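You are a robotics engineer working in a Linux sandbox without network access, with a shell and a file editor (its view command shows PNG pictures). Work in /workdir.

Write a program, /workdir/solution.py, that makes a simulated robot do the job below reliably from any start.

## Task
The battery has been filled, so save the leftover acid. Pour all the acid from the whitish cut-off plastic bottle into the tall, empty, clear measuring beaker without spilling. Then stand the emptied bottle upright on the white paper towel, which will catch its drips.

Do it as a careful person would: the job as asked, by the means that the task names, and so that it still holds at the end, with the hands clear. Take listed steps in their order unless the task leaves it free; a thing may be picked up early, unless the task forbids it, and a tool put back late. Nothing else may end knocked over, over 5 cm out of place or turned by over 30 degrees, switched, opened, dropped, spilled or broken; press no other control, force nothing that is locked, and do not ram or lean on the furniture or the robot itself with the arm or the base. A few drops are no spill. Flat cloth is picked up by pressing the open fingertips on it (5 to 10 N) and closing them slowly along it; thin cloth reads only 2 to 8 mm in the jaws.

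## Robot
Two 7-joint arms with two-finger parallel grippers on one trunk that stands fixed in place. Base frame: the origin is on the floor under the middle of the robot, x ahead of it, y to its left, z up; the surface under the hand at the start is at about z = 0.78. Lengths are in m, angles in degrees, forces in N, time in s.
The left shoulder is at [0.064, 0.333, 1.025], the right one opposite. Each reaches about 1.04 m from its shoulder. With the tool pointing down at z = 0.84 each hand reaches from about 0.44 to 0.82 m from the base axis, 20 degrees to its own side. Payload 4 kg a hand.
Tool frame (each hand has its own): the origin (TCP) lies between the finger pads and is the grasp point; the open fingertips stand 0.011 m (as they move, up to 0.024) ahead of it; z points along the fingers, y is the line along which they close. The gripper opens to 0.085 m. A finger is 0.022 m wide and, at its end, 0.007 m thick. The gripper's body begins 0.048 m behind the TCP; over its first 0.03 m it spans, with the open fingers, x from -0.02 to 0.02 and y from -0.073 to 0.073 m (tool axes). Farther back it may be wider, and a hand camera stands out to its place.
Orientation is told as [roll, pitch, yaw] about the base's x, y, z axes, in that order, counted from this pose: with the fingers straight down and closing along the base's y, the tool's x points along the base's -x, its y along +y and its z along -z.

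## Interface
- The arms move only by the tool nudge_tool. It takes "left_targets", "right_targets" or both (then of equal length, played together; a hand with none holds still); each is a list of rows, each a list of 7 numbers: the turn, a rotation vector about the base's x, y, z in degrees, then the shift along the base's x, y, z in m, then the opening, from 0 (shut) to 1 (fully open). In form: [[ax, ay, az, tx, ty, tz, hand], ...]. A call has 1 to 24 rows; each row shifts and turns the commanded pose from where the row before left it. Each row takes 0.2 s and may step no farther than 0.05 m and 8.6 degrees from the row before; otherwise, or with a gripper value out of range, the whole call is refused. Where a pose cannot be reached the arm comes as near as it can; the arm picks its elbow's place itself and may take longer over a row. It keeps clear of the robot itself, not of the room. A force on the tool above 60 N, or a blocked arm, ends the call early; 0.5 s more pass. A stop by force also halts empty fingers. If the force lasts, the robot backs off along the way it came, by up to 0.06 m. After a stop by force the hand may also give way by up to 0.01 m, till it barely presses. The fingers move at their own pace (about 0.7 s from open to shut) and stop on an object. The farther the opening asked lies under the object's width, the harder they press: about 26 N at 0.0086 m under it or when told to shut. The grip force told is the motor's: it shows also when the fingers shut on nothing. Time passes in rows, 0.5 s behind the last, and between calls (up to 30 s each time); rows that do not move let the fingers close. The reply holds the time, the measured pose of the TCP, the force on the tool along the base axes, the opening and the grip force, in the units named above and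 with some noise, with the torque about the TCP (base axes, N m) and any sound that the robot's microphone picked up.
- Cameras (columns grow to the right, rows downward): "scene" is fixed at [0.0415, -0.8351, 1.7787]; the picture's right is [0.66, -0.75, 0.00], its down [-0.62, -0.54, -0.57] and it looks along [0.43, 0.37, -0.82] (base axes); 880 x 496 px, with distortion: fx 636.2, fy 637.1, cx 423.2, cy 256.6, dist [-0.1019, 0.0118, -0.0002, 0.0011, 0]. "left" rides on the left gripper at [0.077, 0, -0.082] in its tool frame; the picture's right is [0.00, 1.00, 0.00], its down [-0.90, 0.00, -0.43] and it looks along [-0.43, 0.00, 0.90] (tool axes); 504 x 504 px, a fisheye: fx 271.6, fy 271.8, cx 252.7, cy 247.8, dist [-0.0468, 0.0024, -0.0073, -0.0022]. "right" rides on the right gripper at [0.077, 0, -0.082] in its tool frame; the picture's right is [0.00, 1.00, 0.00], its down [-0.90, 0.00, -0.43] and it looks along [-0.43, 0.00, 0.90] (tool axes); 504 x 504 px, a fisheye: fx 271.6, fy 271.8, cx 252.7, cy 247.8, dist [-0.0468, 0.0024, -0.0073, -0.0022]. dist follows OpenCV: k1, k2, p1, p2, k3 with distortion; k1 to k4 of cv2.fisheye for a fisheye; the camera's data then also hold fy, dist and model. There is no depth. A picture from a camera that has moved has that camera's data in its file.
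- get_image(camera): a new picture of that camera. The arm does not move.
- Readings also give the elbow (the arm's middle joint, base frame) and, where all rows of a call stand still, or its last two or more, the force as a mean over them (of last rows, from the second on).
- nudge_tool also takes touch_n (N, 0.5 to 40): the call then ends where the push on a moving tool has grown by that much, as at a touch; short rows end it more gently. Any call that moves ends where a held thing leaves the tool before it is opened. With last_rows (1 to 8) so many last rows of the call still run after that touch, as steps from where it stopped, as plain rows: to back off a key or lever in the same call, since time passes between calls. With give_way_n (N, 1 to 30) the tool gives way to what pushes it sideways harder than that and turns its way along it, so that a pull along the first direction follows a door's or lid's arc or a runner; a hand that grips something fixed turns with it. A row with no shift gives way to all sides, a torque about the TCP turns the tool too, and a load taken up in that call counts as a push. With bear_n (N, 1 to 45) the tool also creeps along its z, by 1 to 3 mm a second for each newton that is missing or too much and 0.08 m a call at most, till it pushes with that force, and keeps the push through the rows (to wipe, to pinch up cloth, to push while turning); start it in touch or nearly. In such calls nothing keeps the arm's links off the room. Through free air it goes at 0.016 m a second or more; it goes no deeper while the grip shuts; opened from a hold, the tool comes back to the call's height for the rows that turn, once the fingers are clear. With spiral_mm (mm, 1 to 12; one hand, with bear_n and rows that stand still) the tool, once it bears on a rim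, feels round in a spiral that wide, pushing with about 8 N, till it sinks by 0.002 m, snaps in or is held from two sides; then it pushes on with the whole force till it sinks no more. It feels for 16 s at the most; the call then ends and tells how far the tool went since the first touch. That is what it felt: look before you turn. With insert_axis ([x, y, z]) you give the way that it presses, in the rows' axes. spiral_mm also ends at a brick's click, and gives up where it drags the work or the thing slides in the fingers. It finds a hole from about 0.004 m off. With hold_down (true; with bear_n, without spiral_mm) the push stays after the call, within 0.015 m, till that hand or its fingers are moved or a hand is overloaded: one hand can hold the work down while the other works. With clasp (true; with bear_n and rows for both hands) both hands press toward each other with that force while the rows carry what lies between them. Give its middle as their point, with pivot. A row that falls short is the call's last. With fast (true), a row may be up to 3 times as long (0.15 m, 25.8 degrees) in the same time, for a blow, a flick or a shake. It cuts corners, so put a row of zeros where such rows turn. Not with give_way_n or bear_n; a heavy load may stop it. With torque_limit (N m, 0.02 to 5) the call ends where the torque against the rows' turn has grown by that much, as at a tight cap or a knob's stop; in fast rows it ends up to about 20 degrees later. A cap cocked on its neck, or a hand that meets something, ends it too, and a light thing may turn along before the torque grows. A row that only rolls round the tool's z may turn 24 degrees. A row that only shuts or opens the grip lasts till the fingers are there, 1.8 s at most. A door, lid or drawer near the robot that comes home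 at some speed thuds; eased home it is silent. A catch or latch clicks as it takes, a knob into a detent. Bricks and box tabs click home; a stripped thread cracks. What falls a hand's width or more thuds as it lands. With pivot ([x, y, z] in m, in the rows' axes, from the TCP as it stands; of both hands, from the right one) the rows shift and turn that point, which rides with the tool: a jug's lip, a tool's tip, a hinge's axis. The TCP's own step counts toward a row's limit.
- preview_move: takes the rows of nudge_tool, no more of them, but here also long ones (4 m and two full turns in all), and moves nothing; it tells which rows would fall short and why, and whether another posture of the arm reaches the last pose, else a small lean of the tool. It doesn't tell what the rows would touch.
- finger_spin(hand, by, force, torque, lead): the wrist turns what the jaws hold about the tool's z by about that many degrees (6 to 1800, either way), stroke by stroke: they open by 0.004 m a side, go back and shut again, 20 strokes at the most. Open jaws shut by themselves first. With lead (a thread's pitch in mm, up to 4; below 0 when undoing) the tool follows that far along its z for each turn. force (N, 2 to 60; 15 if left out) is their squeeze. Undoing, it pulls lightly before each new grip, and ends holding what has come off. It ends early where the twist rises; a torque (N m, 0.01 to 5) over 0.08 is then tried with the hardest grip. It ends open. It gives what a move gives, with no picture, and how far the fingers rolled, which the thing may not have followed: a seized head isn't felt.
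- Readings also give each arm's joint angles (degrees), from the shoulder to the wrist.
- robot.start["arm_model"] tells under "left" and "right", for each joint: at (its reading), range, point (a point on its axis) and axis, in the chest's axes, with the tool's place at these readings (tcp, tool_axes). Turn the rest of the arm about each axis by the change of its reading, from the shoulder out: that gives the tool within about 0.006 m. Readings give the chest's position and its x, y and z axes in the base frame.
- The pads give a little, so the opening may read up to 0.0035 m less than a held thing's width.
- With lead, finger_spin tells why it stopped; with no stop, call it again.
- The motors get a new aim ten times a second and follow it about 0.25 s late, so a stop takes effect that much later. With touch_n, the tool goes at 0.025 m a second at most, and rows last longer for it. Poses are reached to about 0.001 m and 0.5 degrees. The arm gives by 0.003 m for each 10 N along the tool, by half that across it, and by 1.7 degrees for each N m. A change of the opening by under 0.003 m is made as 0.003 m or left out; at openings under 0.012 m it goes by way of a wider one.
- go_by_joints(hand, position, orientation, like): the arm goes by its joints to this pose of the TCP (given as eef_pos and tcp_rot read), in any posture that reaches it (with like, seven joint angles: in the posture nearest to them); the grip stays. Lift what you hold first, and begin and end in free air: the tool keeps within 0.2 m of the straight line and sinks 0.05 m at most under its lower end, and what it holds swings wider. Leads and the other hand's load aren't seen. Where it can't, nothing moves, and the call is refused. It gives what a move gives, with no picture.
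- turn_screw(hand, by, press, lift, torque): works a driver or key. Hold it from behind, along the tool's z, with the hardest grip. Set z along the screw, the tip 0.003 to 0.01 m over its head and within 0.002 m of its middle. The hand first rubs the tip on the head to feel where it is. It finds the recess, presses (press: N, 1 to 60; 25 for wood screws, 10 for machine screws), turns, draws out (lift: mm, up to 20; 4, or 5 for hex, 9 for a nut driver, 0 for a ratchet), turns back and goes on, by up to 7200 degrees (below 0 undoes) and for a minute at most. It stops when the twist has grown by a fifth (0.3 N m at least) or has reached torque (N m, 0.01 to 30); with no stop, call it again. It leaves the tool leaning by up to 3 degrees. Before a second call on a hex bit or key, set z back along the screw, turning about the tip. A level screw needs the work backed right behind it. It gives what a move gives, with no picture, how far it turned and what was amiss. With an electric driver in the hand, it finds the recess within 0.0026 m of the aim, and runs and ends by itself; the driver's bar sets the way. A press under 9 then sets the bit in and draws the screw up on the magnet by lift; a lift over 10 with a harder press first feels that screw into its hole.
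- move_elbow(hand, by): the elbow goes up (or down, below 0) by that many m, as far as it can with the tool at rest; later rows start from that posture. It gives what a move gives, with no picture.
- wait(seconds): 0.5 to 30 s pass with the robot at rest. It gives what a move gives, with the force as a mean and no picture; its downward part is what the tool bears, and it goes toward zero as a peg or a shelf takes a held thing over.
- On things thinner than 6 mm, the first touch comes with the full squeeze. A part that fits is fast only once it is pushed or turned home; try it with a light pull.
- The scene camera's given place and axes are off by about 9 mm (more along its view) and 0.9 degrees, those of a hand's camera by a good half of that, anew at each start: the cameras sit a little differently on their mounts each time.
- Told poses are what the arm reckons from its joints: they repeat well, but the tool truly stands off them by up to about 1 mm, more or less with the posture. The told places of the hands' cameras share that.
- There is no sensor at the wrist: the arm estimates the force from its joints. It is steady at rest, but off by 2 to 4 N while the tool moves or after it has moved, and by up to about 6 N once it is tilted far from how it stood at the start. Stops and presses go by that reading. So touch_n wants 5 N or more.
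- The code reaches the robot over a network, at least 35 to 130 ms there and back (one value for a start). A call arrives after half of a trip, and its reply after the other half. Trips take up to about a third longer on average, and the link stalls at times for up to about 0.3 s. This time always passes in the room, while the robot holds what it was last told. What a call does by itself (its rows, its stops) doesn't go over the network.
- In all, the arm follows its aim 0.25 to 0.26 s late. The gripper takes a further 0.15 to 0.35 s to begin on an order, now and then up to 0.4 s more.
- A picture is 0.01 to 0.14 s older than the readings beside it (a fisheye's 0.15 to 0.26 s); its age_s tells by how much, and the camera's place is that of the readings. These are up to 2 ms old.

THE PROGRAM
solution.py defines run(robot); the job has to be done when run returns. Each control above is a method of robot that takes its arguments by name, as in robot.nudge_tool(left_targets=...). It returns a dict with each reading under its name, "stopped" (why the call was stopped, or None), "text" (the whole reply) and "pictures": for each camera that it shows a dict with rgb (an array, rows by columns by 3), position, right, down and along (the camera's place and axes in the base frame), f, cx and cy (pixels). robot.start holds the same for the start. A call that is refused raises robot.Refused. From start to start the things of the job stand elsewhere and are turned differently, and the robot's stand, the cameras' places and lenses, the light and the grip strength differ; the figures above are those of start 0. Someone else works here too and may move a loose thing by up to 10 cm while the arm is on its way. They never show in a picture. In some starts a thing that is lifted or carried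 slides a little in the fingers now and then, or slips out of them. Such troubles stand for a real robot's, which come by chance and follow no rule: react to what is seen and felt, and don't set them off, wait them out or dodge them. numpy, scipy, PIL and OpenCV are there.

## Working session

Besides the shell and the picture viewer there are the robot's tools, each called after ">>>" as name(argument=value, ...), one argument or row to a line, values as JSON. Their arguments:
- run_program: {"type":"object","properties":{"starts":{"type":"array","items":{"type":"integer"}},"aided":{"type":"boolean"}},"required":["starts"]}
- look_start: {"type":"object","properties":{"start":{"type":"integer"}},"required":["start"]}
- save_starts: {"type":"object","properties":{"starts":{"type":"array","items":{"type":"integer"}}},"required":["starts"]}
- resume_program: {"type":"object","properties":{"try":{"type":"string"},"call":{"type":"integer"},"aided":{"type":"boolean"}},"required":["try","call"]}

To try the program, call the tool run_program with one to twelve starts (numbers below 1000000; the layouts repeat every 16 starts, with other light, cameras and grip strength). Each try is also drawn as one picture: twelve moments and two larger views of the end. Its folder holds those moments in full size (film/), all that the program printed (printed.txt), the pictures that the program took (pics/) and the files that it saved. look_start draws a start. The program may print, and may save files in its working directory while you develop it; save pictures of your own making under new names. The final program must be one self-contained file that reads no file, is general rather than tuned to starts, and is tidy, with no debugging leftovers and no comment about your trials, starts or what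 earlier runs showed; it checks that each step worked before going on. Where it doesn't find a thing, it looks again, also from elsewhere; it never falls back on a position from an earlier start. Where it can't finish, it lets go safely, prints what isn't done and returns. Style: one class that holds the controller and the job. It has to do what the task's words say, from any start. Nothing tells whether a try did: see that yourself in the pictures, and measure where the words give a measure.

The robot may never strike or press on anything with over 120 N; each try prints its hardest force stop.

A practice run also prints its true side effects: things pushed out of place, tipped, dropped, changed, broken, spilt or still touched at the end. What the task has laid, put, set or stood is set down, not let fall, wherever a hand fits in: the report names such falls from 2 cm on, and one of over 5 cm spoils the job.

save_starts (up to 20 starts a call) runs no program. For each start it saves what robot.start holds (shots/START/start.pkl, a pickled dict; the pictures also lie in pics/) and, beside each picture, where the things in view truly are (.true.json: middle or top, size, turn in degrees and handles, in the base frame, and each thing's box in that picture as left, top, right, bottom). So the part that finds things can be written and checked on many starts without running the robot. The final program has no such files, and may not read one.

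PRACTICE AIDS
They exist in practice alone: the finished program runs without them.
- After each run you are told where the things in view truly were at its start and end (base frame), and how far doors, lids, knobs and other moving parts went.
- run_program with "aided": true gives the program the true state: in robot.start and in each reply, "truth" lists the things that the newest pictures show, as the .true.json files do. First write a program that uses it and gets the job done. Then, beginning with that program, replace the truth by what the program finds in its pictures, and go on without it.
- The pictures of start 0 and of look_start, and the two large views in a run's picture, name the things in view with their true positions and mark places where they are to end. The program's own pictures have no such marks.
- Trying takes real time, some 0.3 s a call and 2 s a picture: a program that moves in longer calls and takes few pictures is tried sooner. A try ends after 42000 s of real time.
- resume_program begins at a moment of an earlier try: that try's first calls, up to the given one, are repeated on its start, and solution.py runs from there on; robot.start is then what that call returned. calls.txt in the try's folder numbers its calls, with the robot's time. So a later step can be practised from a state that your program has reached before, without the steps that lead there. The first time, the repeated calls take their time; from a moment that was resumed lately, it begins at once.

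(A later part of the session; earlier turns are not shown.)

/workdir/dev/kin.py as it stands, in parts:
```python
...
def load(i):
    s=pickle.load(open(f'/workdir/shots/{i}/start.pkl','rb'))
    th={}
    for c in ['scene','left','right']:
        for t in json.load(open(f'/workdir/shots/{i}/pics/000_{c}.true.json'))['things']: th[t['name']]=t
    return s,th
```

View /workdir/pics/m1.png

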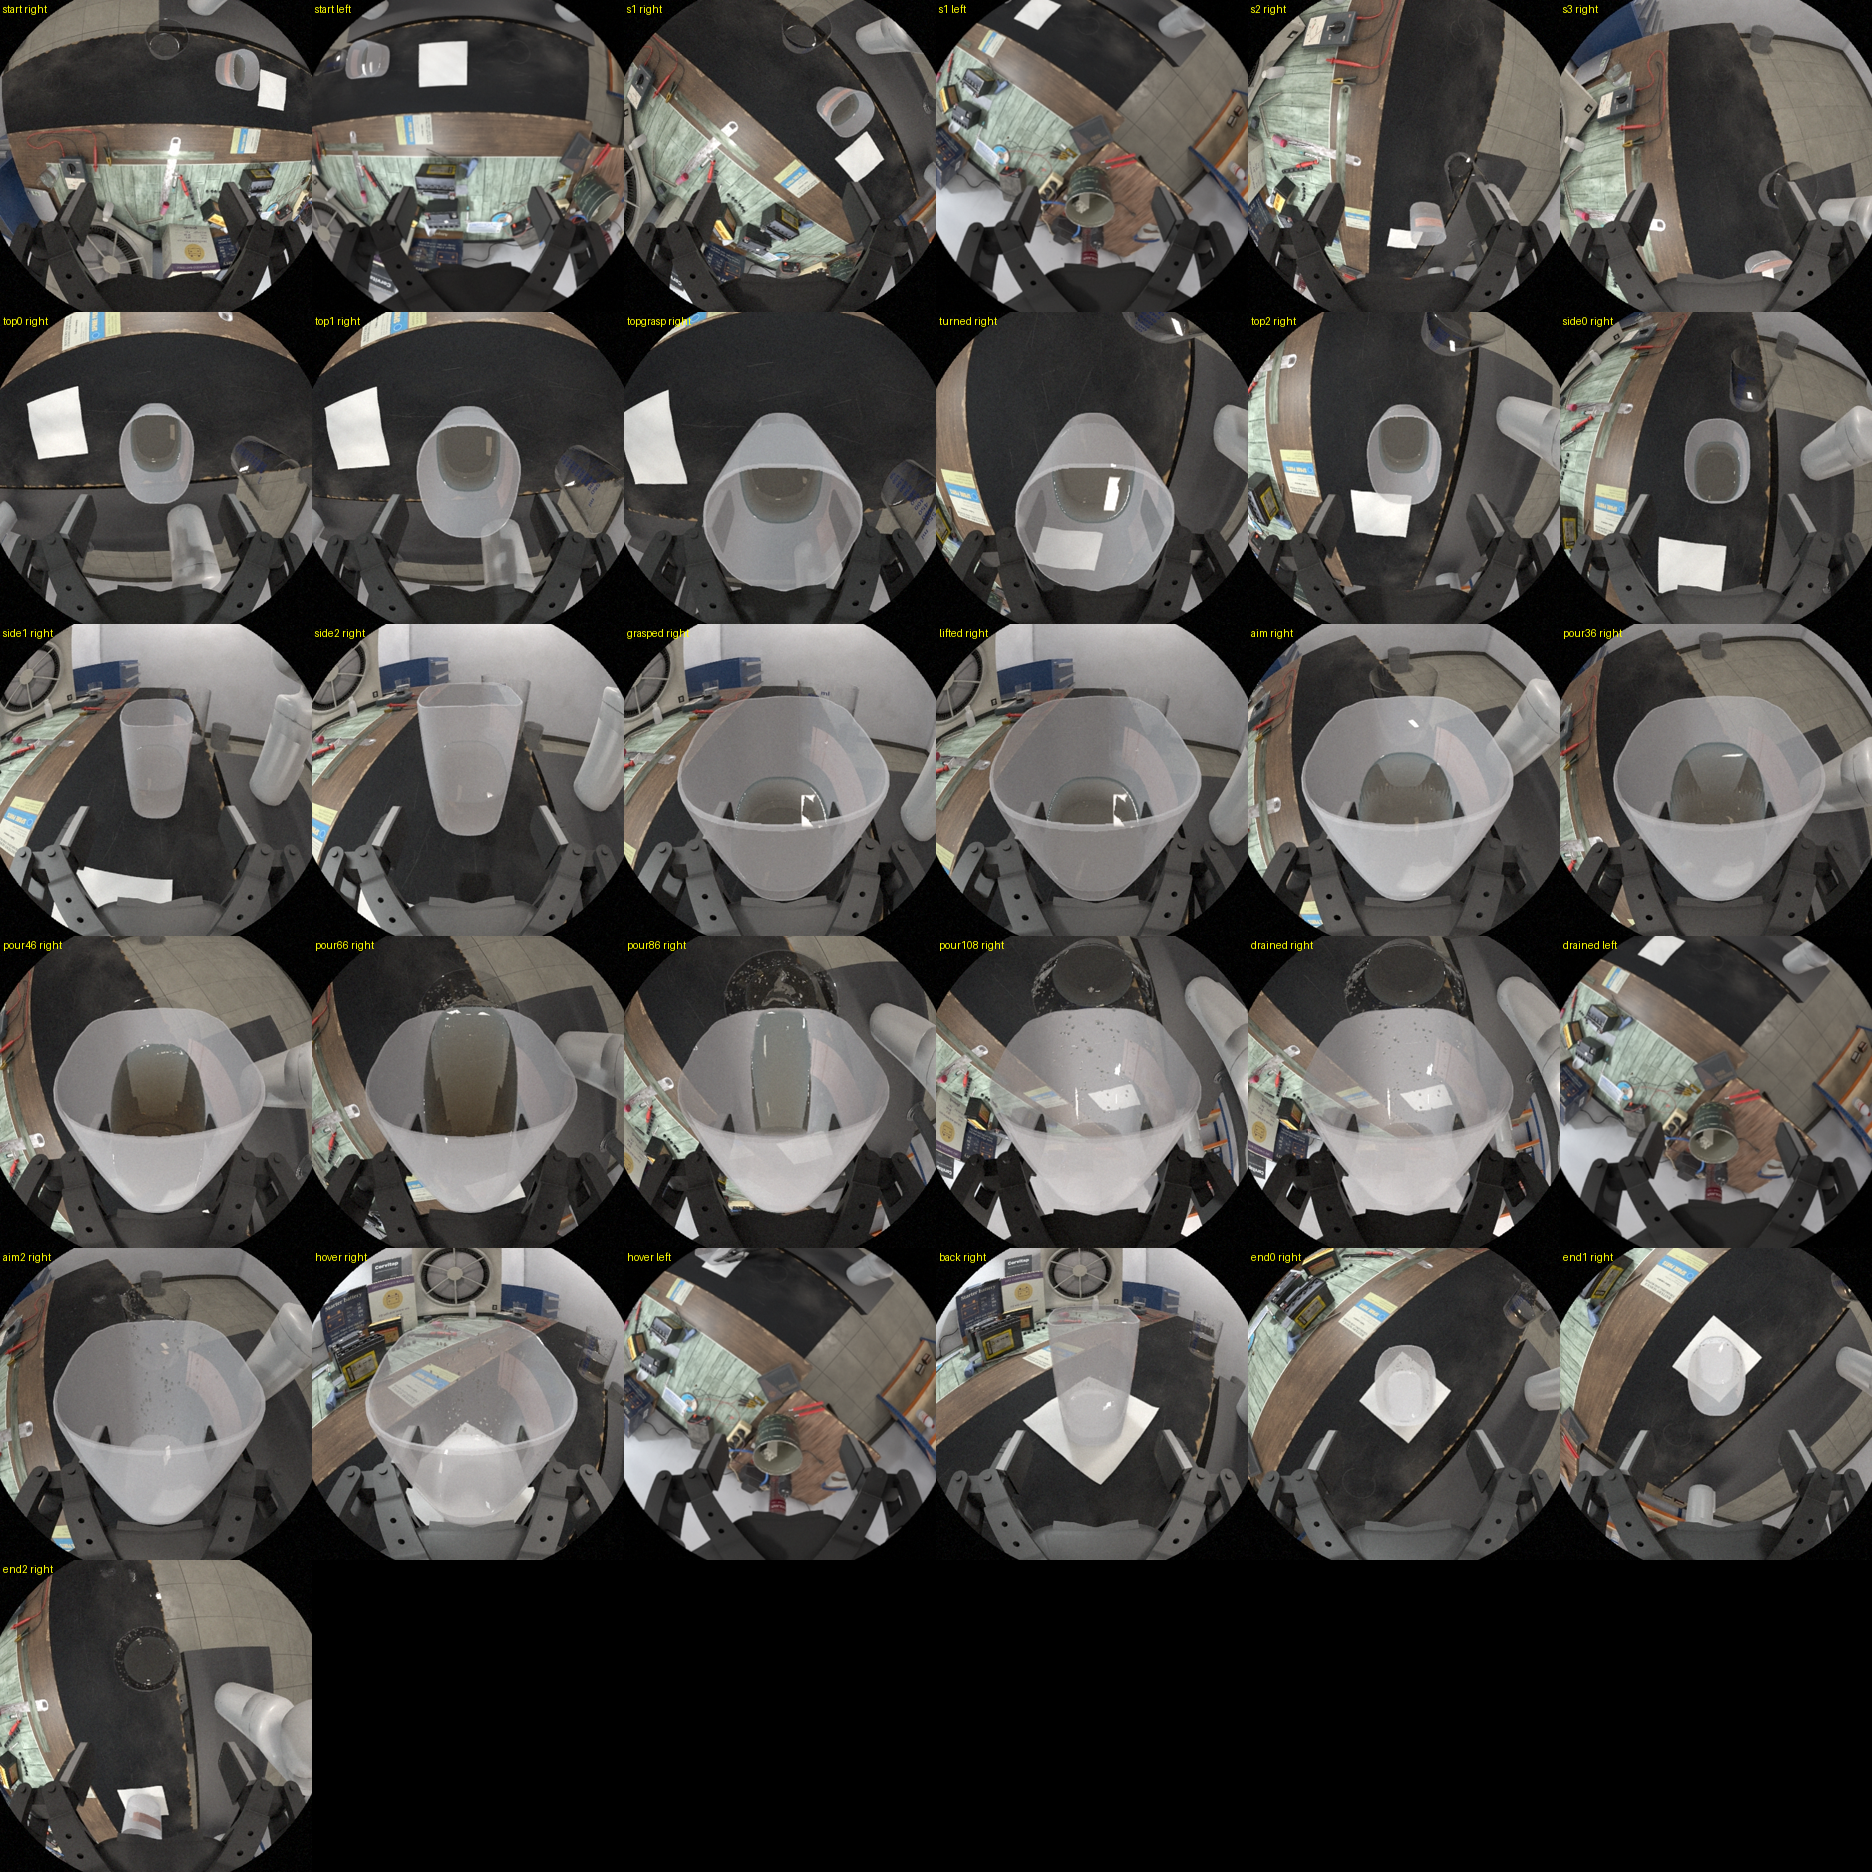

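```bash
cd /workdir/dev; cat > cal.py <<'EOF'
import numpy as np, cv2, pickle, sys, time, itertools
from types import SimpleNamespace
from scipy.spatial.transform import Rotation
from scipy.optimize import least_squares
np.set_printoptions(precision=4,suppress=True,linewidth=170)
def turn(v): return Rotation.from_rotvec(v).as_matrix()
def mk(pic):
    A=np.column_stack([pic['right'],pic['down'],pic['along']]).astype(float)
    u,_,vt=np.linalg.svd(A); A=u@vt
    return SimpleNamespace(rgb=np.asarray(pic['rgb']),A0=A,o0=np.array(pic['position'],float),A=A,o=np.array(pic['position'],float),f=np.array([pic['f'],pic.get('fy',pic['f'])]),c=np.array([pic['cx'],pic['cy']]),k=np.array(pic['dist']),fish=pic.get('model')=='fisheye')
def mounted(v,m):
    v.A=v.A0@turn(m[3:]); v.o=v.o0+v.A0@m[:3]; return v
def project(v,P):
    c=(P-v.o)@v.A
    if v.fish:
        r=np.hypot(c[...,0],c[...,1])+1e-12; th=np.minimum(np.arctan2(r,c[...,2]),1.25); t2=th*th
        s=th*(1+t2*(v.k[0]+t2*(v.k[1]+t2*(v.k[2]+t2*v.k[3]))))/r
        return c[...,:2]*s[...,None]*v.f+v.c
    x=c[...,:2]/np.maximum(c[...,2:],1e-3); r2=np.minimum((x*x).sum(-1),2)
    return x*(1+r2*(v.k[0]+r2*v.k[1]))[...,None]*v.f+v.c
def rays(v,px):
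    K=np.array([[v.f[0],0,v.c[0]],[0,v.f[1],v.c[1]],[0,0,1]])
    x=(cv2.fisheye.undistortPoints if v.fish else cv2.undistortPoints)(np.asarray(px,float).reshape(-1,1,2),K,v.k).reshape(-1,2)
    d=np.c_[x,np.ones(len(x))]; return d/np.linalg.norm(d,axis=1)[:,None]
def feats(v):
    g=cv2.cvtColor(v.rgb,cv2.COLOR_RGB2GRAY); g=(255*(g/255.)**0.6).astype(np.uint8)
    Y,X=np.mgrid[:g.shape[0],:g.shape[1]]
    mask=(np.hypot(X-v.c[0],Y-v.c[1])<265)
    kp,des=cv2.SIFT_create(contrastThreshold=0.02,enable_precise_upscale=True).detectAndCompute(g,mask.astype(np.uint8))
    v.px=np.array([k.pt for k in kp]); v.d=rays(v,v.px); des=np.sqrt(des/des.sum(1,keepdims=True)); v.des=des
def epi(a,b,da,db):
    t=b.o-a.o; t=t/np.linalg.norm(t); A=da@a.A.T; B=db@b.A.T
    na=np.cross(t,A); nb=np.cross(t,B)
    return (na*B).sum(1)/np.sqrt((na*na).sum(1)+(nb*nb).sum(1))*271
def match(a,b):
    S=a.des@b.des.T; j=S.argmax(1); i=np.arange(len(j)); top=np.partition(S,-2,axis=1)[:,-2:]
    d=np.sqrt(np.maximum(2-2*top,0)); ok=(d[:,1]<0.82*d[:,0])&(S.argmax(0)[j]==i)
    i,j=i[ok],j[ok]; ok=(np.abs(epi(a,b,a.d[i],b.d[j]))<10)&(np.linalg.norm(a.px[i]-b.px[j],axis=1)>4)
    return a.d[i[ok]],b.d[j[ok]]
def calibrate(V):
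    for v in V: feats(v)
    M=[(a,b,*match(a,b)) for a,b in itertools.combinations(V,2) if np.linalg.norm(a.o-b.o)>0.04]
    sig=np.r_[[0.005]*3,[0.008]*3]
    def res(x):
        for v in V: mounted(v,x*sig)
        return np.concatenate([epi(*m) for m in M]+[x*0.3])
    x=np.zeros(6)
    for s in (2,0.7,0.3):
        r=least_squares(res,x,loss='cauchy',f_scale=s); x=r.x
    e=res(x)[:-6]; C=np.linalg.inv(r.jac.T@r.jac)*0.3**2
    return x*sig,np.sqrt(np.diag(C))*sig,[len(m[2]) for m in M],np.median(np.abs(e)),M
if __name__=='__main__':
  for run in ['005_start7','005_start13']:
    L=pickle.load(open(f'/workdir/runs/{run}/log.pkl','rb'))
    if run.endswith('7'): print({k:v for k,v in L[1]['pic'].items() if k!='rgb'})
    for tags in (['start','s1','s2','s3'],['start','s1','s2'],['start','s1','s2','s3','top0','side0','side1'],['end0','end1','end2','back','side0','side1','top2']):
        V=[mk(e['pic']) for e in L if e['cam']=='right' and e['tag'] in tags]
        t=time.time(); m,sd,n,med,M=calibrate(V)
        print(run,len(V),'t mm',m[:3]*1e3,'r deg',np.degrees(m[3:]),'sd',sd[:3]*1e3,np.degrees(sd[3:]),sum(n),round(med,3),round(time.time()-t,1))
EOF
python3 cal.py
```

```text
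{'position': array([ 0.3285, -0.4733,  1.2568]), 'right': array([-0.0004,  1.    ,  0.0004]), 'down': array([0.9028, 0.0002, 0.4302]), 'along': array([ 0.4302,  0.0005, -0.9028]), 'f': 271.6, 'cx': 252.7, 'cy': 247.8, 'fy': 271.8, 'dist': array([-0.0468,  0.0024, -0.0073, -0.0022]), 'model': 'fisheye', 'age_s': 0.213}
005_start7 4 t mm [-0.9488  3.1642 12.3837] r deg [-0.4439  0.3071  0.2815] sd [0.3218 0.3751 0.5947] [0.0357 0.0269 0.043 ] 872 0.244 0.6
005_start7 3 t mm [-1.2034  9.0665  1.0108] r deg [-0.4313  0.3121  0.3206] sd [0.303  2.624  5.3092] [0.0421 0.0276 0.0594] 495 0.249 0.4
005_start7 7 t mm [-0.3606  2.2579 10.652 ] r deg [-0.4941  0.3314  0.1217] sd [0.1688 0.1068 0.315 ] [0.0146 0.0168 0.0167] 1153 0.287 1.0
005_start7 7 t mm [-1.0775  2.6921 11.0197] r deg [-0.4001  0.3283  0.1604] sd [0.5999 0.2574 0.384 ] [0.0466 0.0502 0.0287] 581 0.314 0.9
005_start13 4 t mm [-3.2729  2.7959  1.3269] r deg [ 0.1199  0.1665 -0.3039] sd [0.3947 0.3832 0.4565] [0.0315 0.0346 0.0391] 551 0.213 0.5
005_start13 3 t mm [-2.8629  4.3967  1.294 ] r deg [ 0.2186  0.1219 -0.1424] sd [1.0365 2.7383 5.468 ] [0.0508 0.1094 0.1525] 247 0.223 0.3
005_start13 6 t mm [-3.6043  2.9097  0.9891] r deg [ 0.1087  0.1992 -0.3082] sd [0.3558 0.2947 0.3926] [0.0258 0.0303 0.0308] 938 0.217 0.8
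005_start13 6 t mm [-3.8849  2.6623  1.4582] r deg [ 0.0472  0.2657 -0.3257] sd [1.2287 0.4362 0.523 ] [0.0604 0.0529 0.0305] 457 0.263 0.8
```

```bash
cd /workdir/dev; cat > ov.py <<'EOF'
from cal import *
from PIL import Image
def sup(n=72,a=0.049,b=0.036,p=3.0):
    t=np.linspace(0,2*np.pi,n,endpoint=False); c,s=np.cos(t),np.sin(t)
    return np.c_[a*np.sign(c)*np.abs(c)**(2/p),b*np.sign(s)*np.abs(s)**(2/p),0*t]
def th(e,n): return [t for k,t in e['truth'].items() if n in k][0]
def crop(v,curves,S=620,gamma=0.6,pad=14):
    px=[project(v,c) for c in curves]; a=np.vstack(px); lo=a.min(0)-pad; hi=a.max(0)+pad; w=(hi-lo).max(); lo=(lo+hi)/2-w/2; s=S/w
    im=cv2.warpAffine((255*(v.rgb/255.)**gamma).astype(np.uint8),np.array([[s,0,-lo[0]*s],[0,s,-lo[1]*s]]),(S,S),flags=cv2.INTER_CUBIC)
    for p in px:
        for q in (p-lo)*s: cv2.circle(im,(int(q[0]*16),int(q[1]*16)),20,(255,0,0),-1,cv2.LINE_AA,4)
    return im
if __name__=='__main__':
    ims=[]
    for run in ['005_start7','005_start13']:
        L=pickle.load(open(f'/workdir/runs/{run}/log.pkl','rb'))
        V=[mk(e['pic']) for e in L if e['cam']=='right' and e['tag'] in ['start','s1','s2','s3','top0','side0','side1']]
        m=calibrate(V)[0]
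        for e in L:
            if e['cam']=='right' and e['tag'] in (['top1','side0','side2'] if run[-1]=='7' else ['s1','side0','side1']):
                v=mounted(mk(e['pic']),m); t=th(e,'cut-off'); R=turn([0,0,np.radians(t['yaw'])]); B=np.r_[t['centre'][:2],0.78]
                ims.append(crop(v,[sup(48)@R.T+B+[0,0,z] for z in (0,0.125)]))
    Image.fromarray(np.vstack([np.hstack(ims[:3]),np.hstack(ims[3:6])])).save('/workdir/pics/o1.png')
EOF
python3 ov.py
```

```text
(no output)
```

View /workdir/pics/o1.png

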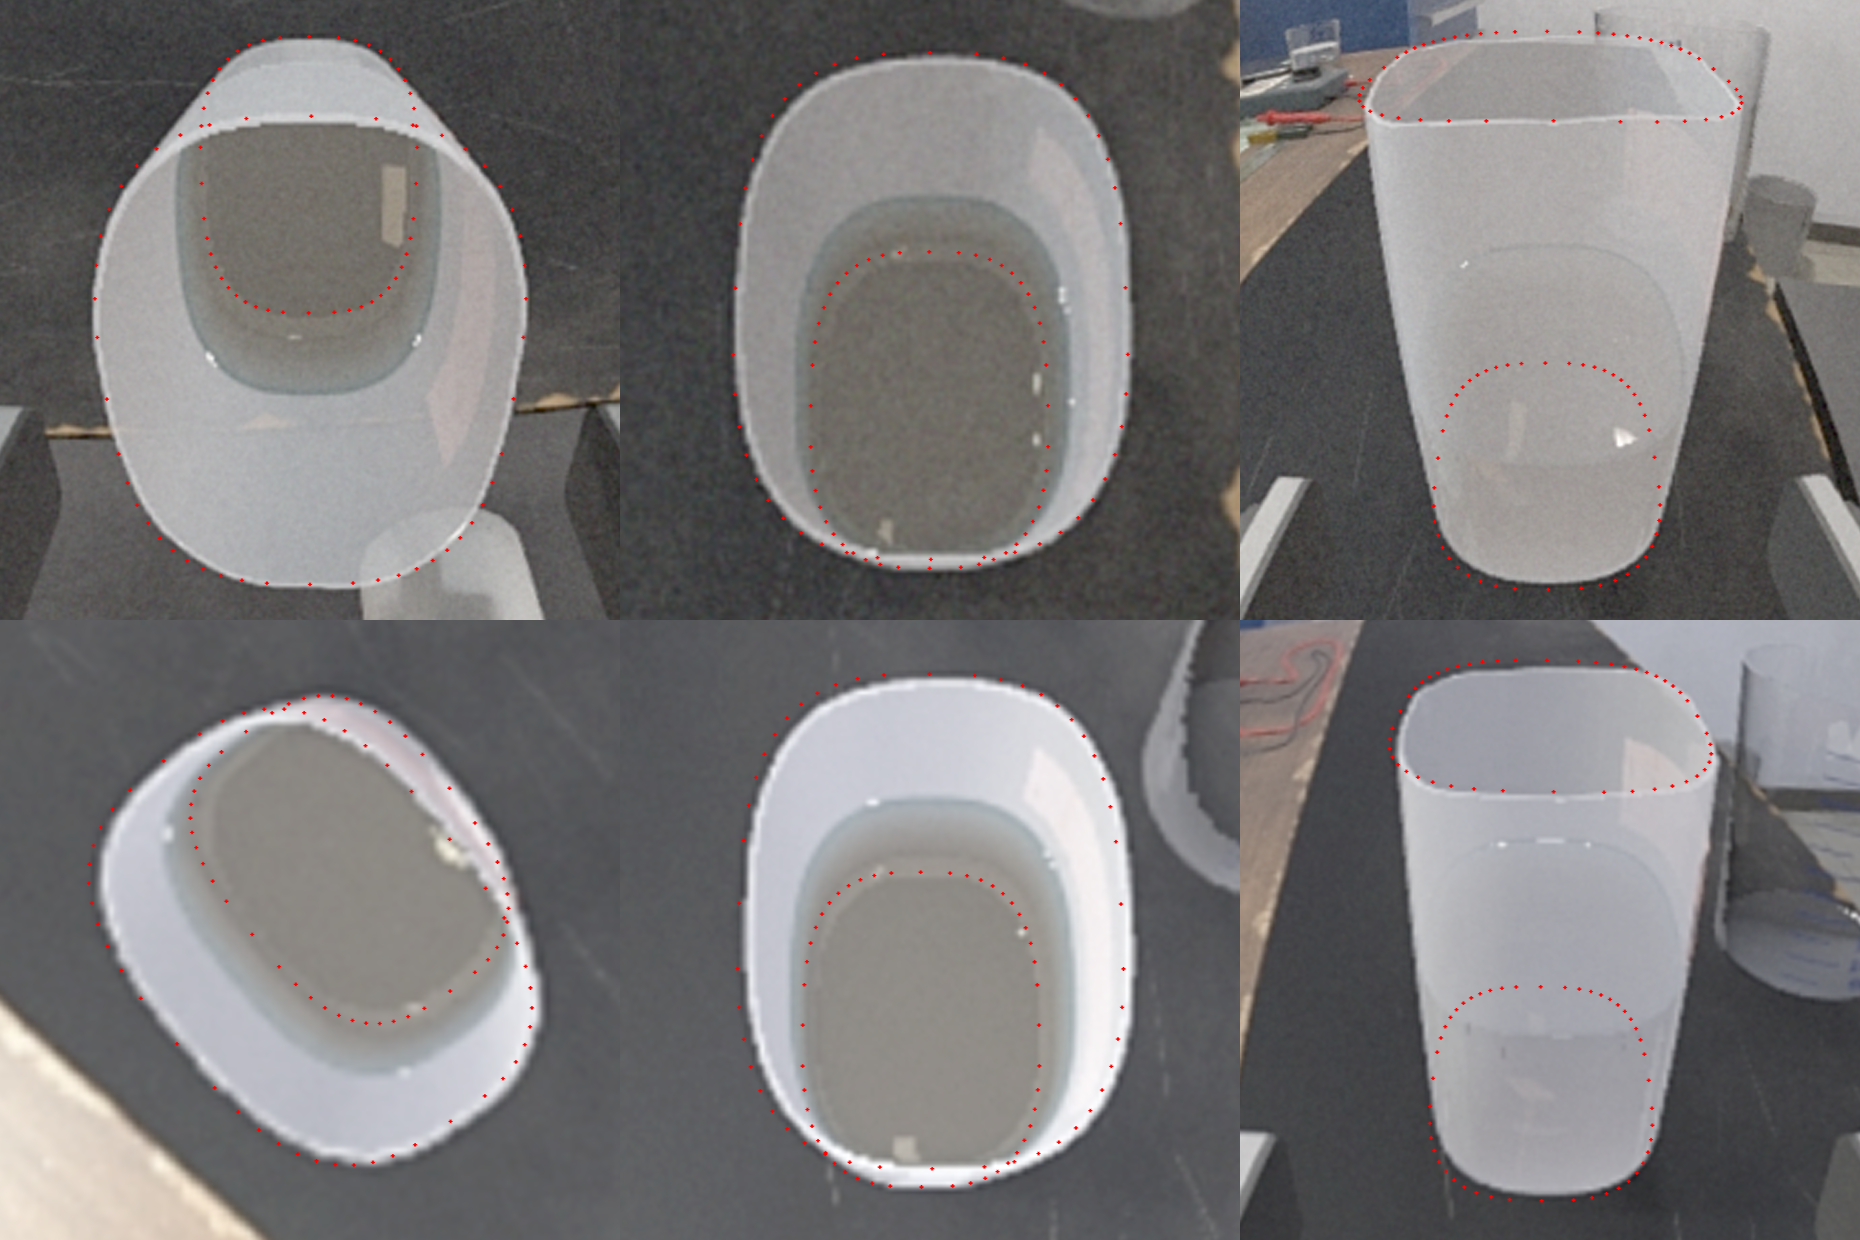

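```bash
cd /workdir/dev; cat > ov2.py <<'EOF'
from ov import *
ims=[]
for run in ['005_start7','005_start13']:
    L=pickle.load(open(f'/workdir/runs/{run}/log.pkl','rb'))
    V=[mk(e['pic']) for e in L if e['cam']=='right' and e['tag'] in ['start','s1','s2','s3','top0','side0','side1']]
    m=calibrate(V)[0]
    for e in L:
        if e['cam']=='right' and e['tag'] in ['start','s1','s2','s3','side0','aim','pour36','end2']:
            v=mounted(mk(e['pic']),m); t=th(e,'tall meas'); B=np.r_[t['centre'][:2],0.78]
            ims.append(crop(v,[sup(16,0.044,0.044,2)+B+[0,0,z] for z in (0,0.12)],S=470,gamma=0.5))
Image.fromarray(np.vstack([np.hstack(ims[i:i+4]) for i in range(0,16,4)])).save('/workdir/pics/o1.png')
EOF
python3 ov2.py
```

```text
(no output)
```

View /workdir/pics/o1.png

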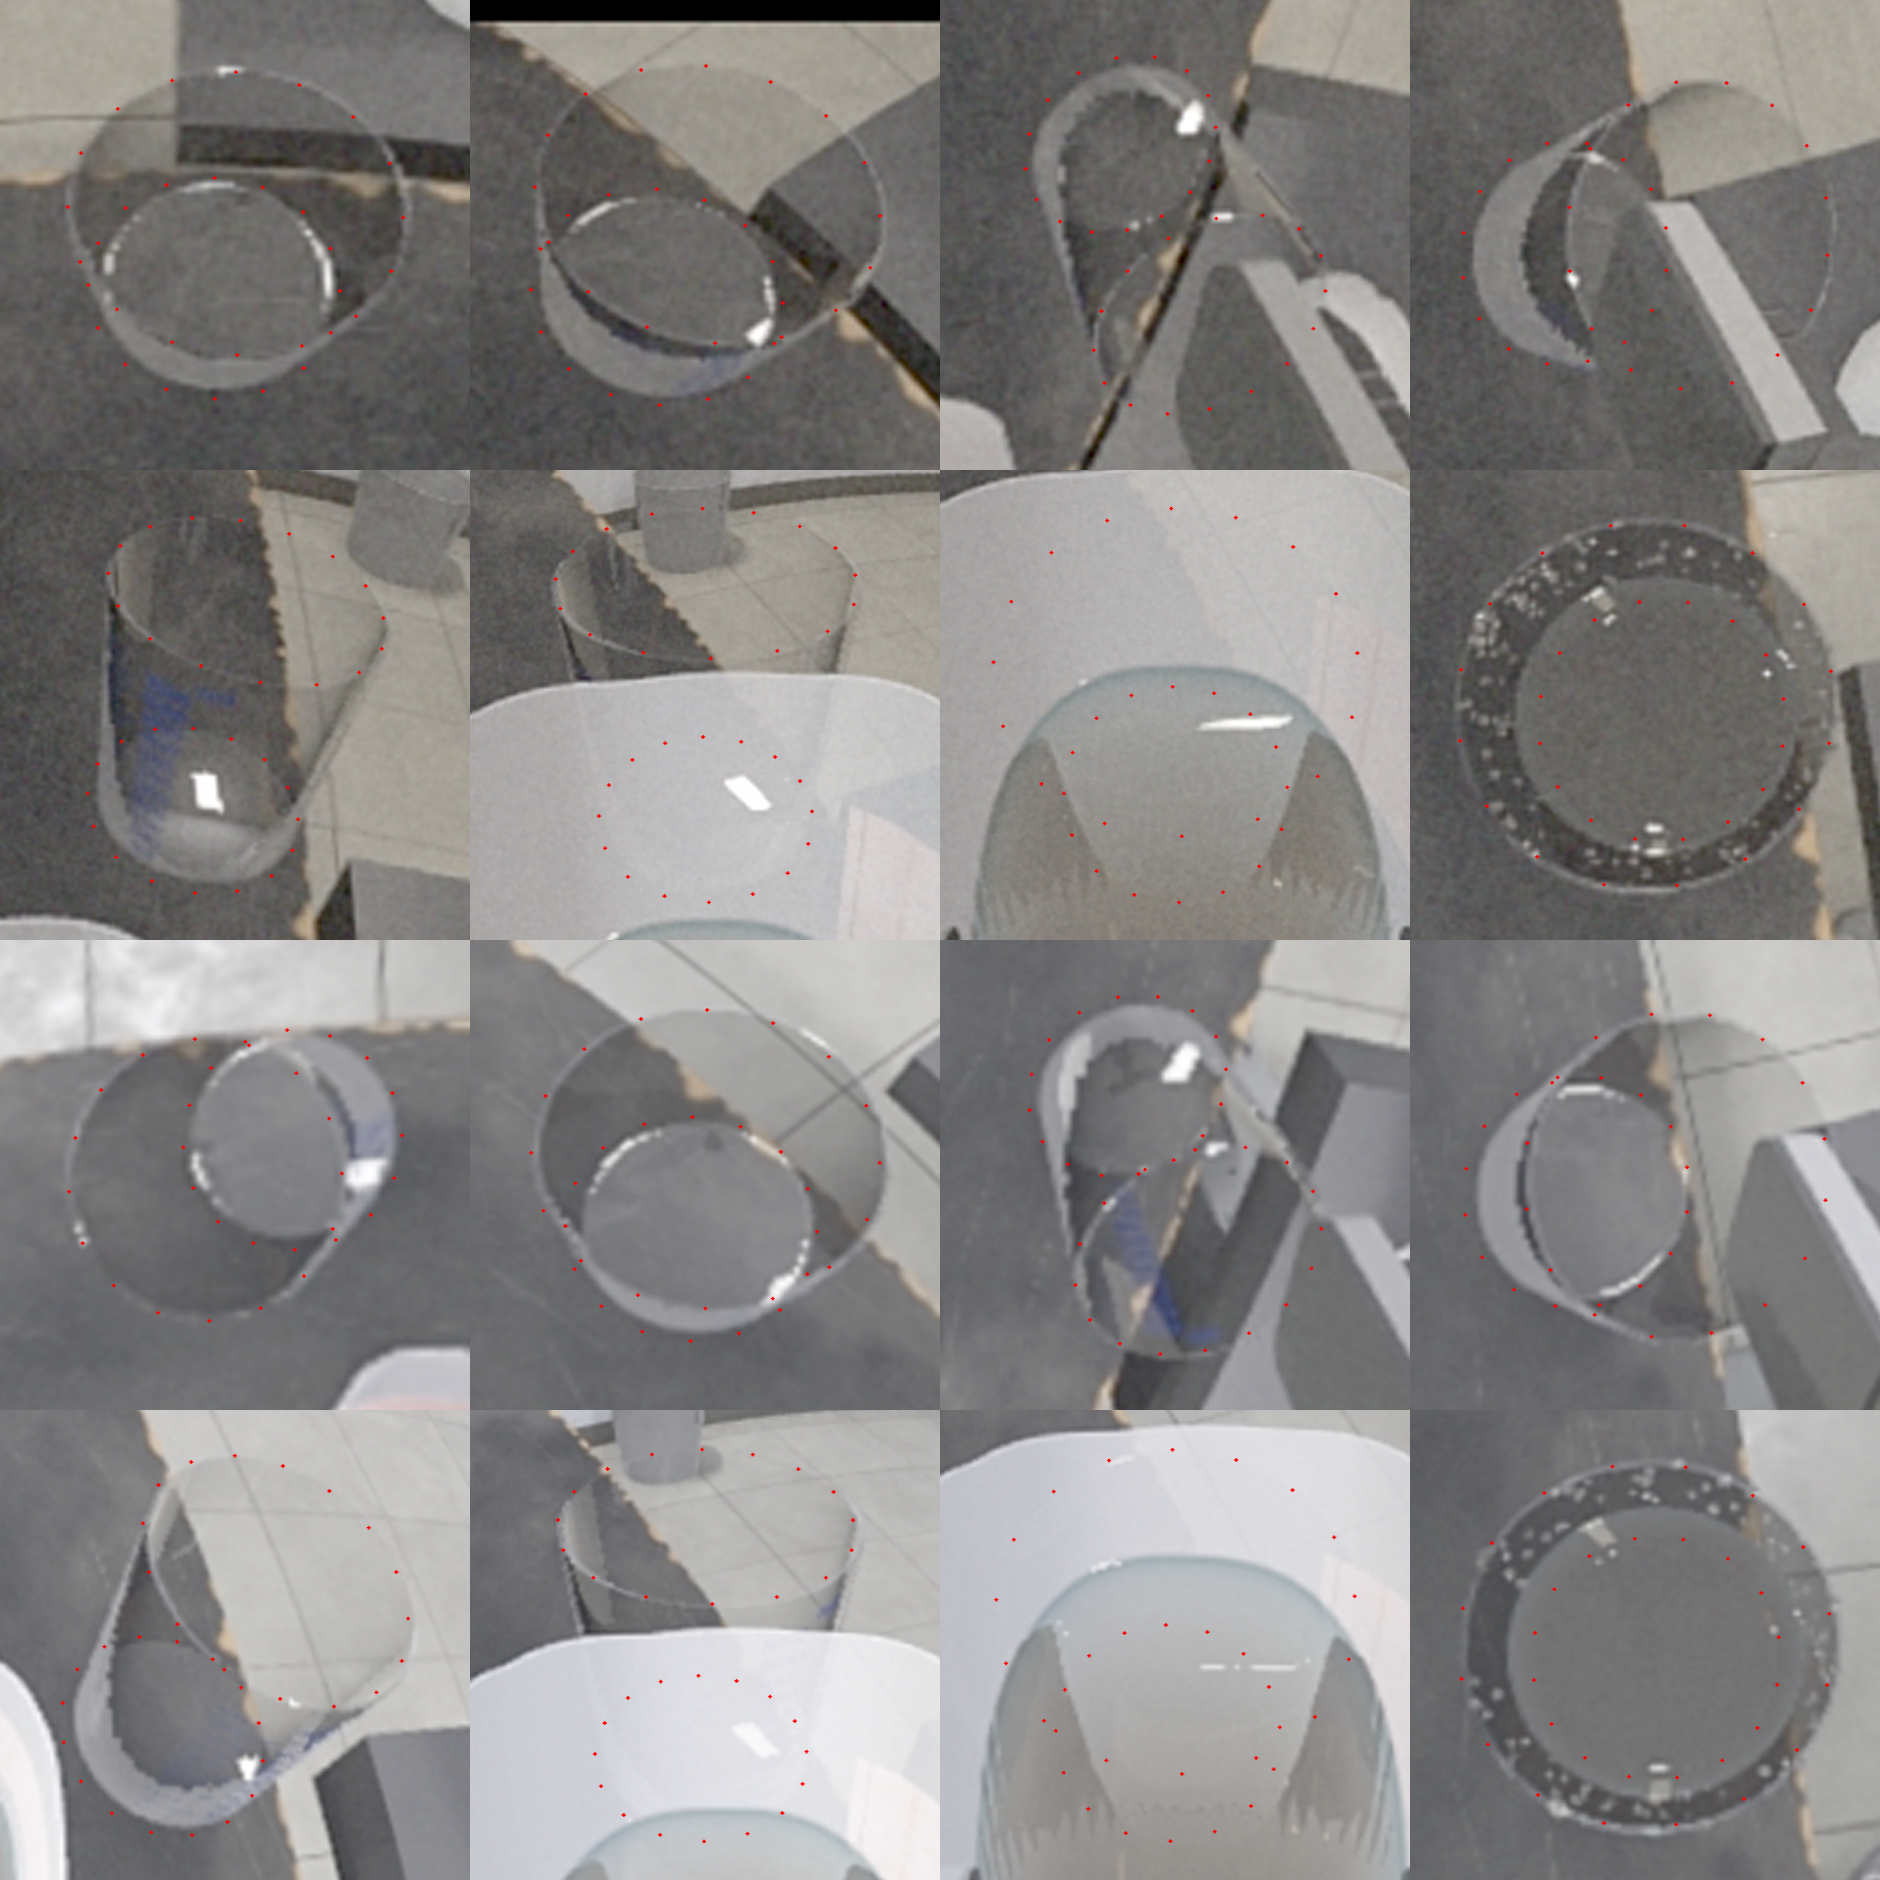

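```bash
cd /workdir/dev; cat > find.py <<'EOF'
from ov import *
from kin import load
CELL=0.0015; X0,X1,Y0,Y1=0.08,0.76,-0.98,0.16
GX,GY=np.meshgrid(np.arange(X0,X1,CELL),np.arange(Y0,Y1,CELL))
def gray(v): return np.sqrt(v.rgb.astype(np.float32).mean(2)+4)
def field(g,sigma=1.0,floor=None,pre=0.7):
    g=cv2.GaussianBlur(g,(0,0),pre); gx=cv2.Sobel(g,-1,1,0)/8; gy=cv2.Sobel(g,-1,0,1)/8
    b=lambda a:cv2.GaussianBlur(a,(0,0),sigma)
    e=b(gx*gx+gy*gy)
    if floor is None: floor=2*np.percentile(e[e>1e-6],25)+1e-4
    return np.dstack([b(gx*gx-gy*gy),b(2*gx*gy)])/(e+floor)[...,None]
def plan(v,z,img):
    px=project(v,np.dstack([GX,GY,GX*0+z])).astype(np.float32)
    return cv2.remap(img,px,None,cv2.INTER_LINEAR,borderMode=cv2.BORDER_REPLICATE),(np.linalg.norm(px-v.c,axis=2)<262)&(px.min(2)>2)&(px.max(2)<501)
def outline(a,b,p,n=96):
    t=(np.arange(n)+.5)*2*np.pi/n; c,s=np.cos(t),np.sin(t); r=(np.abs(c/a)**p+np.abs(s/b)**p)**(-1/p)
    return np.c_[r*c,r*s,0*t]
def kernel(pts):
    n=int(np.abs(pts).max()/CELL)+2; t=np.roll(pts,-1,0)-np.roll(pts,1,0); a=2*np.arctan2(t[:,0],-t[:,1])
    K=np.zeros((2*n+1,2*n+1,2),np.float32); ij=np.round(pts[:,:2]/CELL).astype(int)+n
    np.add.at(K,(ij[:,1],ij[:,0]),np.c_[np.cos(a),np.sin(a)]/len(pts)); return K
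def corr(F,pts):
    K=kernel(pts); return sum(cv2.filter2D(F[...,i],-1,K[...,i],borderType=cv2.BORDER_CONSTANT) for i in (0,1))
def pf(v,z):
    g,ok=plan(v,z,gray(v)); return field(g)*ok[...,None].astype(np.float32)
def smap(V,kind,T=0.78):
    if kind=='beaker':
        F=sum(pf(v,T+0.12) for v in V)/len(V); G=sum(pf(v,T+0.003) for v in V)/len(V)
        return (0.6*corr(F,outline(.0435,.0435,2,200))+0.4*corr(G,outline(.040,.040,2,200)))[None],[0]
    if kind=='bottle':
        F=sum(pf(v,T+0.124) for v in V)/len(V); G=sum(pf(v,T+0.003) for v in V)/len(V); ys=np.arange(0,180,6)
        return np.array([corr(F,outline(.0485,.0355,3,200)@turn([0,0,np.radians(y)]).T) for y in ys]),ys
    F=sum(pf(v,T+0.002) for v in V)/len(V); ys=np.arange(0,180,4)
    return np.array([corr(F,outline(.062,.065,30,300)@turn([0,0,np.radians(y)]).T) for y in ys]),ys
def report(V,kind,t,excl=None):
    S,ys=smap(V,kind); M=S.max(0); d=np.hypot(GX-t['centre'][0],GY-t['centre'][1])
    i=np.unravel_index(np.where(d<0.02,M,-1).argmax(),M.shape); far=d>0.03
    if excl is not None: far&=np.hypot(GX-excl[0],GY-excl[1])>0.07
    j=np.unravel_index(np.where(far,M,-1).argmax(),M.shape)
    return '%s %.2f/%.2f e%4.1f y%3d'%(kind[:3],M[i],M[j],d[i]*1e3,(ys[S[:,i[0],i[1]].argmax()]-(t.get('yaw') or 0)+90)%180-90 if kind=='bottle' else 0)
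def allrep(V,th):
    g=lambda n:[t for k,t in th.items() if n in k][0]
    return ' | '.join([report(V,'bottle',g('cut-off')),report(V,'beaker',g('tall meas'),g('cut-off')['centre']),report(V,'towel',g('towel'))])
if __name__=='__main__':
    for i in range(16):
        s,tr=load(i); print(i,allrep([mk(s['pictures']['right'])],tr))
    for run in ['005_start7','005_start13']:
        L=pickle.load(open(f'/workdir/runs/{run}/log.pkl','rb'))
        V=[mk(e['pic']) for e in L if e['cam']=='right' and e['tag'] in ['start','s1','s2','s3']]
        m=calibrate(V)[0]; t=time.time(); print(run,allrep(V,L[5]['truth']),time.time()-t)
        for e in L:
            if e['cam']=='right' and e['tag'] in ['start','s1','s2','s3','top0','top1','side0','side1','side2','aim','aim2','hover','back','end0','end1','end2']:
                print('  %6s'%e['tag'],allrep([mounted(mk(e['pic']),m)],e['truth']))
EOF
python3 find.py
```

```text
0 bot 0.97/0.69 e 4.5 y  1 | bea 0.60/0.42 e 2.5 y  0 | tow 0.96/0.70 e 9.6 y  0
1 bot 0.71/0.67 e 8.5 y  2 | bea 0.66/0.34 e 5.1 y  0 | tow 0.97/0.86 e 9.6 y  0
2 bot 0.88/0.69 e 9.3 y -1 | bea 0.69/0.40 e 6.7 y  0 | tow 0.97/0.71 e 6.3 y  0
3 bot 0.77/0.76 e 9.2 y  4 | bea 0.59/0.38 e 7.6 y  0 | tow 0.98/0.66 e14.5 y  0
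4 bot 0.96/0.72 e 2.5 y  0 | bea 0.79/0.33 e 6.9 y  0 | tow 0.98/0.69 e 8.6 y  0
5 bot 0.94/0.67 e 4.5 y  4 | bea 0.79/0.43 e 3.5 y  0 | tow 0.96/0.65 e 6.3 y  0
6 bot 0.98/0.67 e 7.5 y  0 | bea 0.79/0.43 e 5.7 y  0 | tow 0.98/0.72 e 5.0 y  0
7 bot 0.91/0.64 e12.1 y  4 | bea 0.69/0.37 e12.0 y  0 | tow 0.96/0.62 e12.3 y  0
8 bot 0.75/0.72 e 3.8 y  1 | bea 0.64/0.39 e 2.1 y  0 | tow 0.95/0.82 e 1.6 y  0
9 bot 0.77/0.77 e 9.2 y -2 | bea 0.56/0.41 e12.0 y  0 | tow 0.97/0.68 e 8.5 y  0
10 bot 0.95/0.72 e 3.8 y  0 | bea 0.81/0.43 e 6.7 y  0 | tow 0.97/0.68 e 3.5 y  0
11 bot 0.95/0.74 e 6.1 y  4 | bea 0.88/0.37 e 5.0 y  0 | tow 0.97/0.67 e 7.9 y  0
12 bot 0.96/0.75 e 9.4 y -1 | bea 0.63/0.41 e 6.1 y  0 | tow 0.97/0.78 e12.8 y  0
13 bot 0.92/0.71 e 3.2 y  2 | bea 0.74/0.40 e 5.7 y  0 | tow 0.97/0.75 e 5.0 y  0
14 bot 0.84/0.76 e 7.8 y  1 | bea 0.82/0.43 e10.0 y  0 | tow 0.96/0.67 e10.4 y  0
15 bot 0.96/0.71 e 4.9 y  1 | bea 0.70/0.35 e 3.6 y  0 | tow 0.97/0.72 e 7.2 y  0
005_start7 bot 0.62/0.35 e 2.2 y  4 | bea 0.54/0.22 e 1.6 y  0 | tow 0.71/0.54 e 2.0 y  0 4.217306852340698
   start bot 0.91/0.68 e 1.1 y -2 | bea 0.74/0.36 e 1.6 y  0 | tow 0.96/0.63 e 0.5 y  0
      s1 bot 0.94/0.67 e 2.2 y  4 | bea 0.67/0.32 e 2.5 y  0 | tow 0.96/0.60 e 0.5 y  0
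      s2 bot 0.67/0.66 e 2.2 y  4 | bea 0.33/0.33 e 1.8 y  0 | tow 0.91/0.59 e 2.0 y  0
      s3 bot 0.26/0.75 e19.5 y 58 | bea 0.45/0.33 e 3.0 y  0 | tow 0.05/0.64 e19.7 y  0
    top0 bot 0.96/0.58 e 2.1 y -2 | bea 0.57/0.36 e 2.5 y  0 | tow 0.97/0.56 e 1.0 y  0
    top1 bot 0.90/0.58 e 2.8 y -2 | bea 0.39/0.29 e 2.5 y  0 | tow 0.97/0.48 e 1.0 y  0
   side0 bot 0.99/0.60 e 2.5 y  1 | bea 0.57/0.37 e 3.5 y  0 | tow 0.73/0.56 e 6.0 y  0
   side1 bot 0.82/0.59 e 4.0 y  1 | bea 0.22/0.37 e 5.0 y  0 | tow 0.23/0.56 e 3.2 y  0
   side2 bot 0.55/0.45 e 2.5 y  1 | bea 0.20/0.27 e10.0 y  0 | tow 0.15/0.49 e18.2 y  0
     aim bot 0.49/0.54 e 6.3 y 18 | bea 0.37/0.27 e 3.8 y  0 | tow 0.12/0.51 e15.8 y  0
    aim2 bot 0.47/0.57 e19.0 y-48 | bea 0.32/0.29 e 2.5 y  0 | tow 0.11/0.52 e15.4 y  0
   hover bot 0.39/0.68 e 9.7 y-10 | bea 0.30/0.33 e 8.0 y  0 | tow 0.37/0.59 e 1.8 y  0
    back bot 0.53/0.52 e 2.5 y -5 | bea 0.18/0.31 e10.0 y  0 | tow 0.94/0.61 e 3.2 y  0
    end0 bot 0.83/0.63 e 0.5 y  1 | bea 0.18/0.36 e 1.0 y  0 | tow 0.91/0.63 e 1.8 y  0
    end1 bot 0.82/0.53 e 1.8 y  1 | bea 0.05/0.28 e 4.6 y  0 | tow 0.91/0.57 e 1.8 y  0
    end2 bot 0.33/0.55 e 1.8 y  7 | bea 0.41/0.35 e 3.6 y  0 | tow 0.72/0.61 e 0.5 y  0
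005_start13 bot 0.85/0.39 e 1.4 y  2 | bea 0.67/0.21 e 1.4 y  0 | tow 0.73/0.52 e 1.8 y  0 4.291382551193237
   start bot 0.92/0.71 e 1.1 y  2 | bea 0.74/0.40 e 1.4 y  0 | tow 0.97/0.75 e 1.8 y  0
      s1 bot 0.96/0.74 e 4.5 y -4 | bea 0.81/0.31 e 2.7 y  0 | tow 0.96/0.64 e 1.8 y  0
      s2 bot 0.64/0.75 e 1.4 y  2 | bea 0.52/0.44 e 3.5 y  0 | tow 0.94/0.65 e 1.6 y  0
      s3 bot 0.92/0.77 e 2.7 y  2 | bea 0.63/0.38 e 0.7 y  0 | tow 0.26/0.65 e19.8 y  0
   side0 bot 0.99/0.60 e 3.2 y  2 | bea 0.67/0.43 e 2.7 y  0 | tow 0.43/0.65 e 6.7 y  0
   side1 bot 0.86/0.68 e 0.7 y  2 | bea 0.55/0.35 e 2.5 y  0 | tow 0.24/0.57 e19.5 y  0
   side2 bot 0.80/0.41 e 2.2 y  2 | bea 0.42/0.22 e 1.1 y  0 | tow 0.13/0.60 e18.6 y  0
     aim bot 0.56/0.68 e16.3 y 18 | bea 0.37/0.32 e 1.4 y  0 | tow 0.36/0.63 e19.7 y  0
    aim2 bot 0.41/0.63 e 9.7 y-12 | bea 0.27/0.31 e 2.2 y  0 | tow 0.43/0.62 e 3.6 y  0
   hover bot 0.47/0.62 e14.7 y-26 | bea 0.09/0.31 e 1.4 y  0 | tow 0.45/0.55 e 6.9 y  0
    back bot 0.62/0.57 e 4.3 y  1 | bea 0.19/0.26 e 4.1 y  0 | tow 0.90/0.59 e 3.9 y  0
    end0 bot 0.73/0.73 e 1.4 y  1 | bea 0.40/0.34 e 2.2 y  0 | tow 0.91/0.65 e 1.6 y  0
    end1 bot 0.78/0.70 e 2.5 y  1 | bea 0.24/0.36 e 1.1 y  0 | tow 0.89/0.65 e 3.0 y  0
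    end2 bot 0.73/0.60 e 4.7 y  1 | bea 0.50/0.34 e 2.5 y  0 | tow 0.76/0.57 e 2.0 y  0
```

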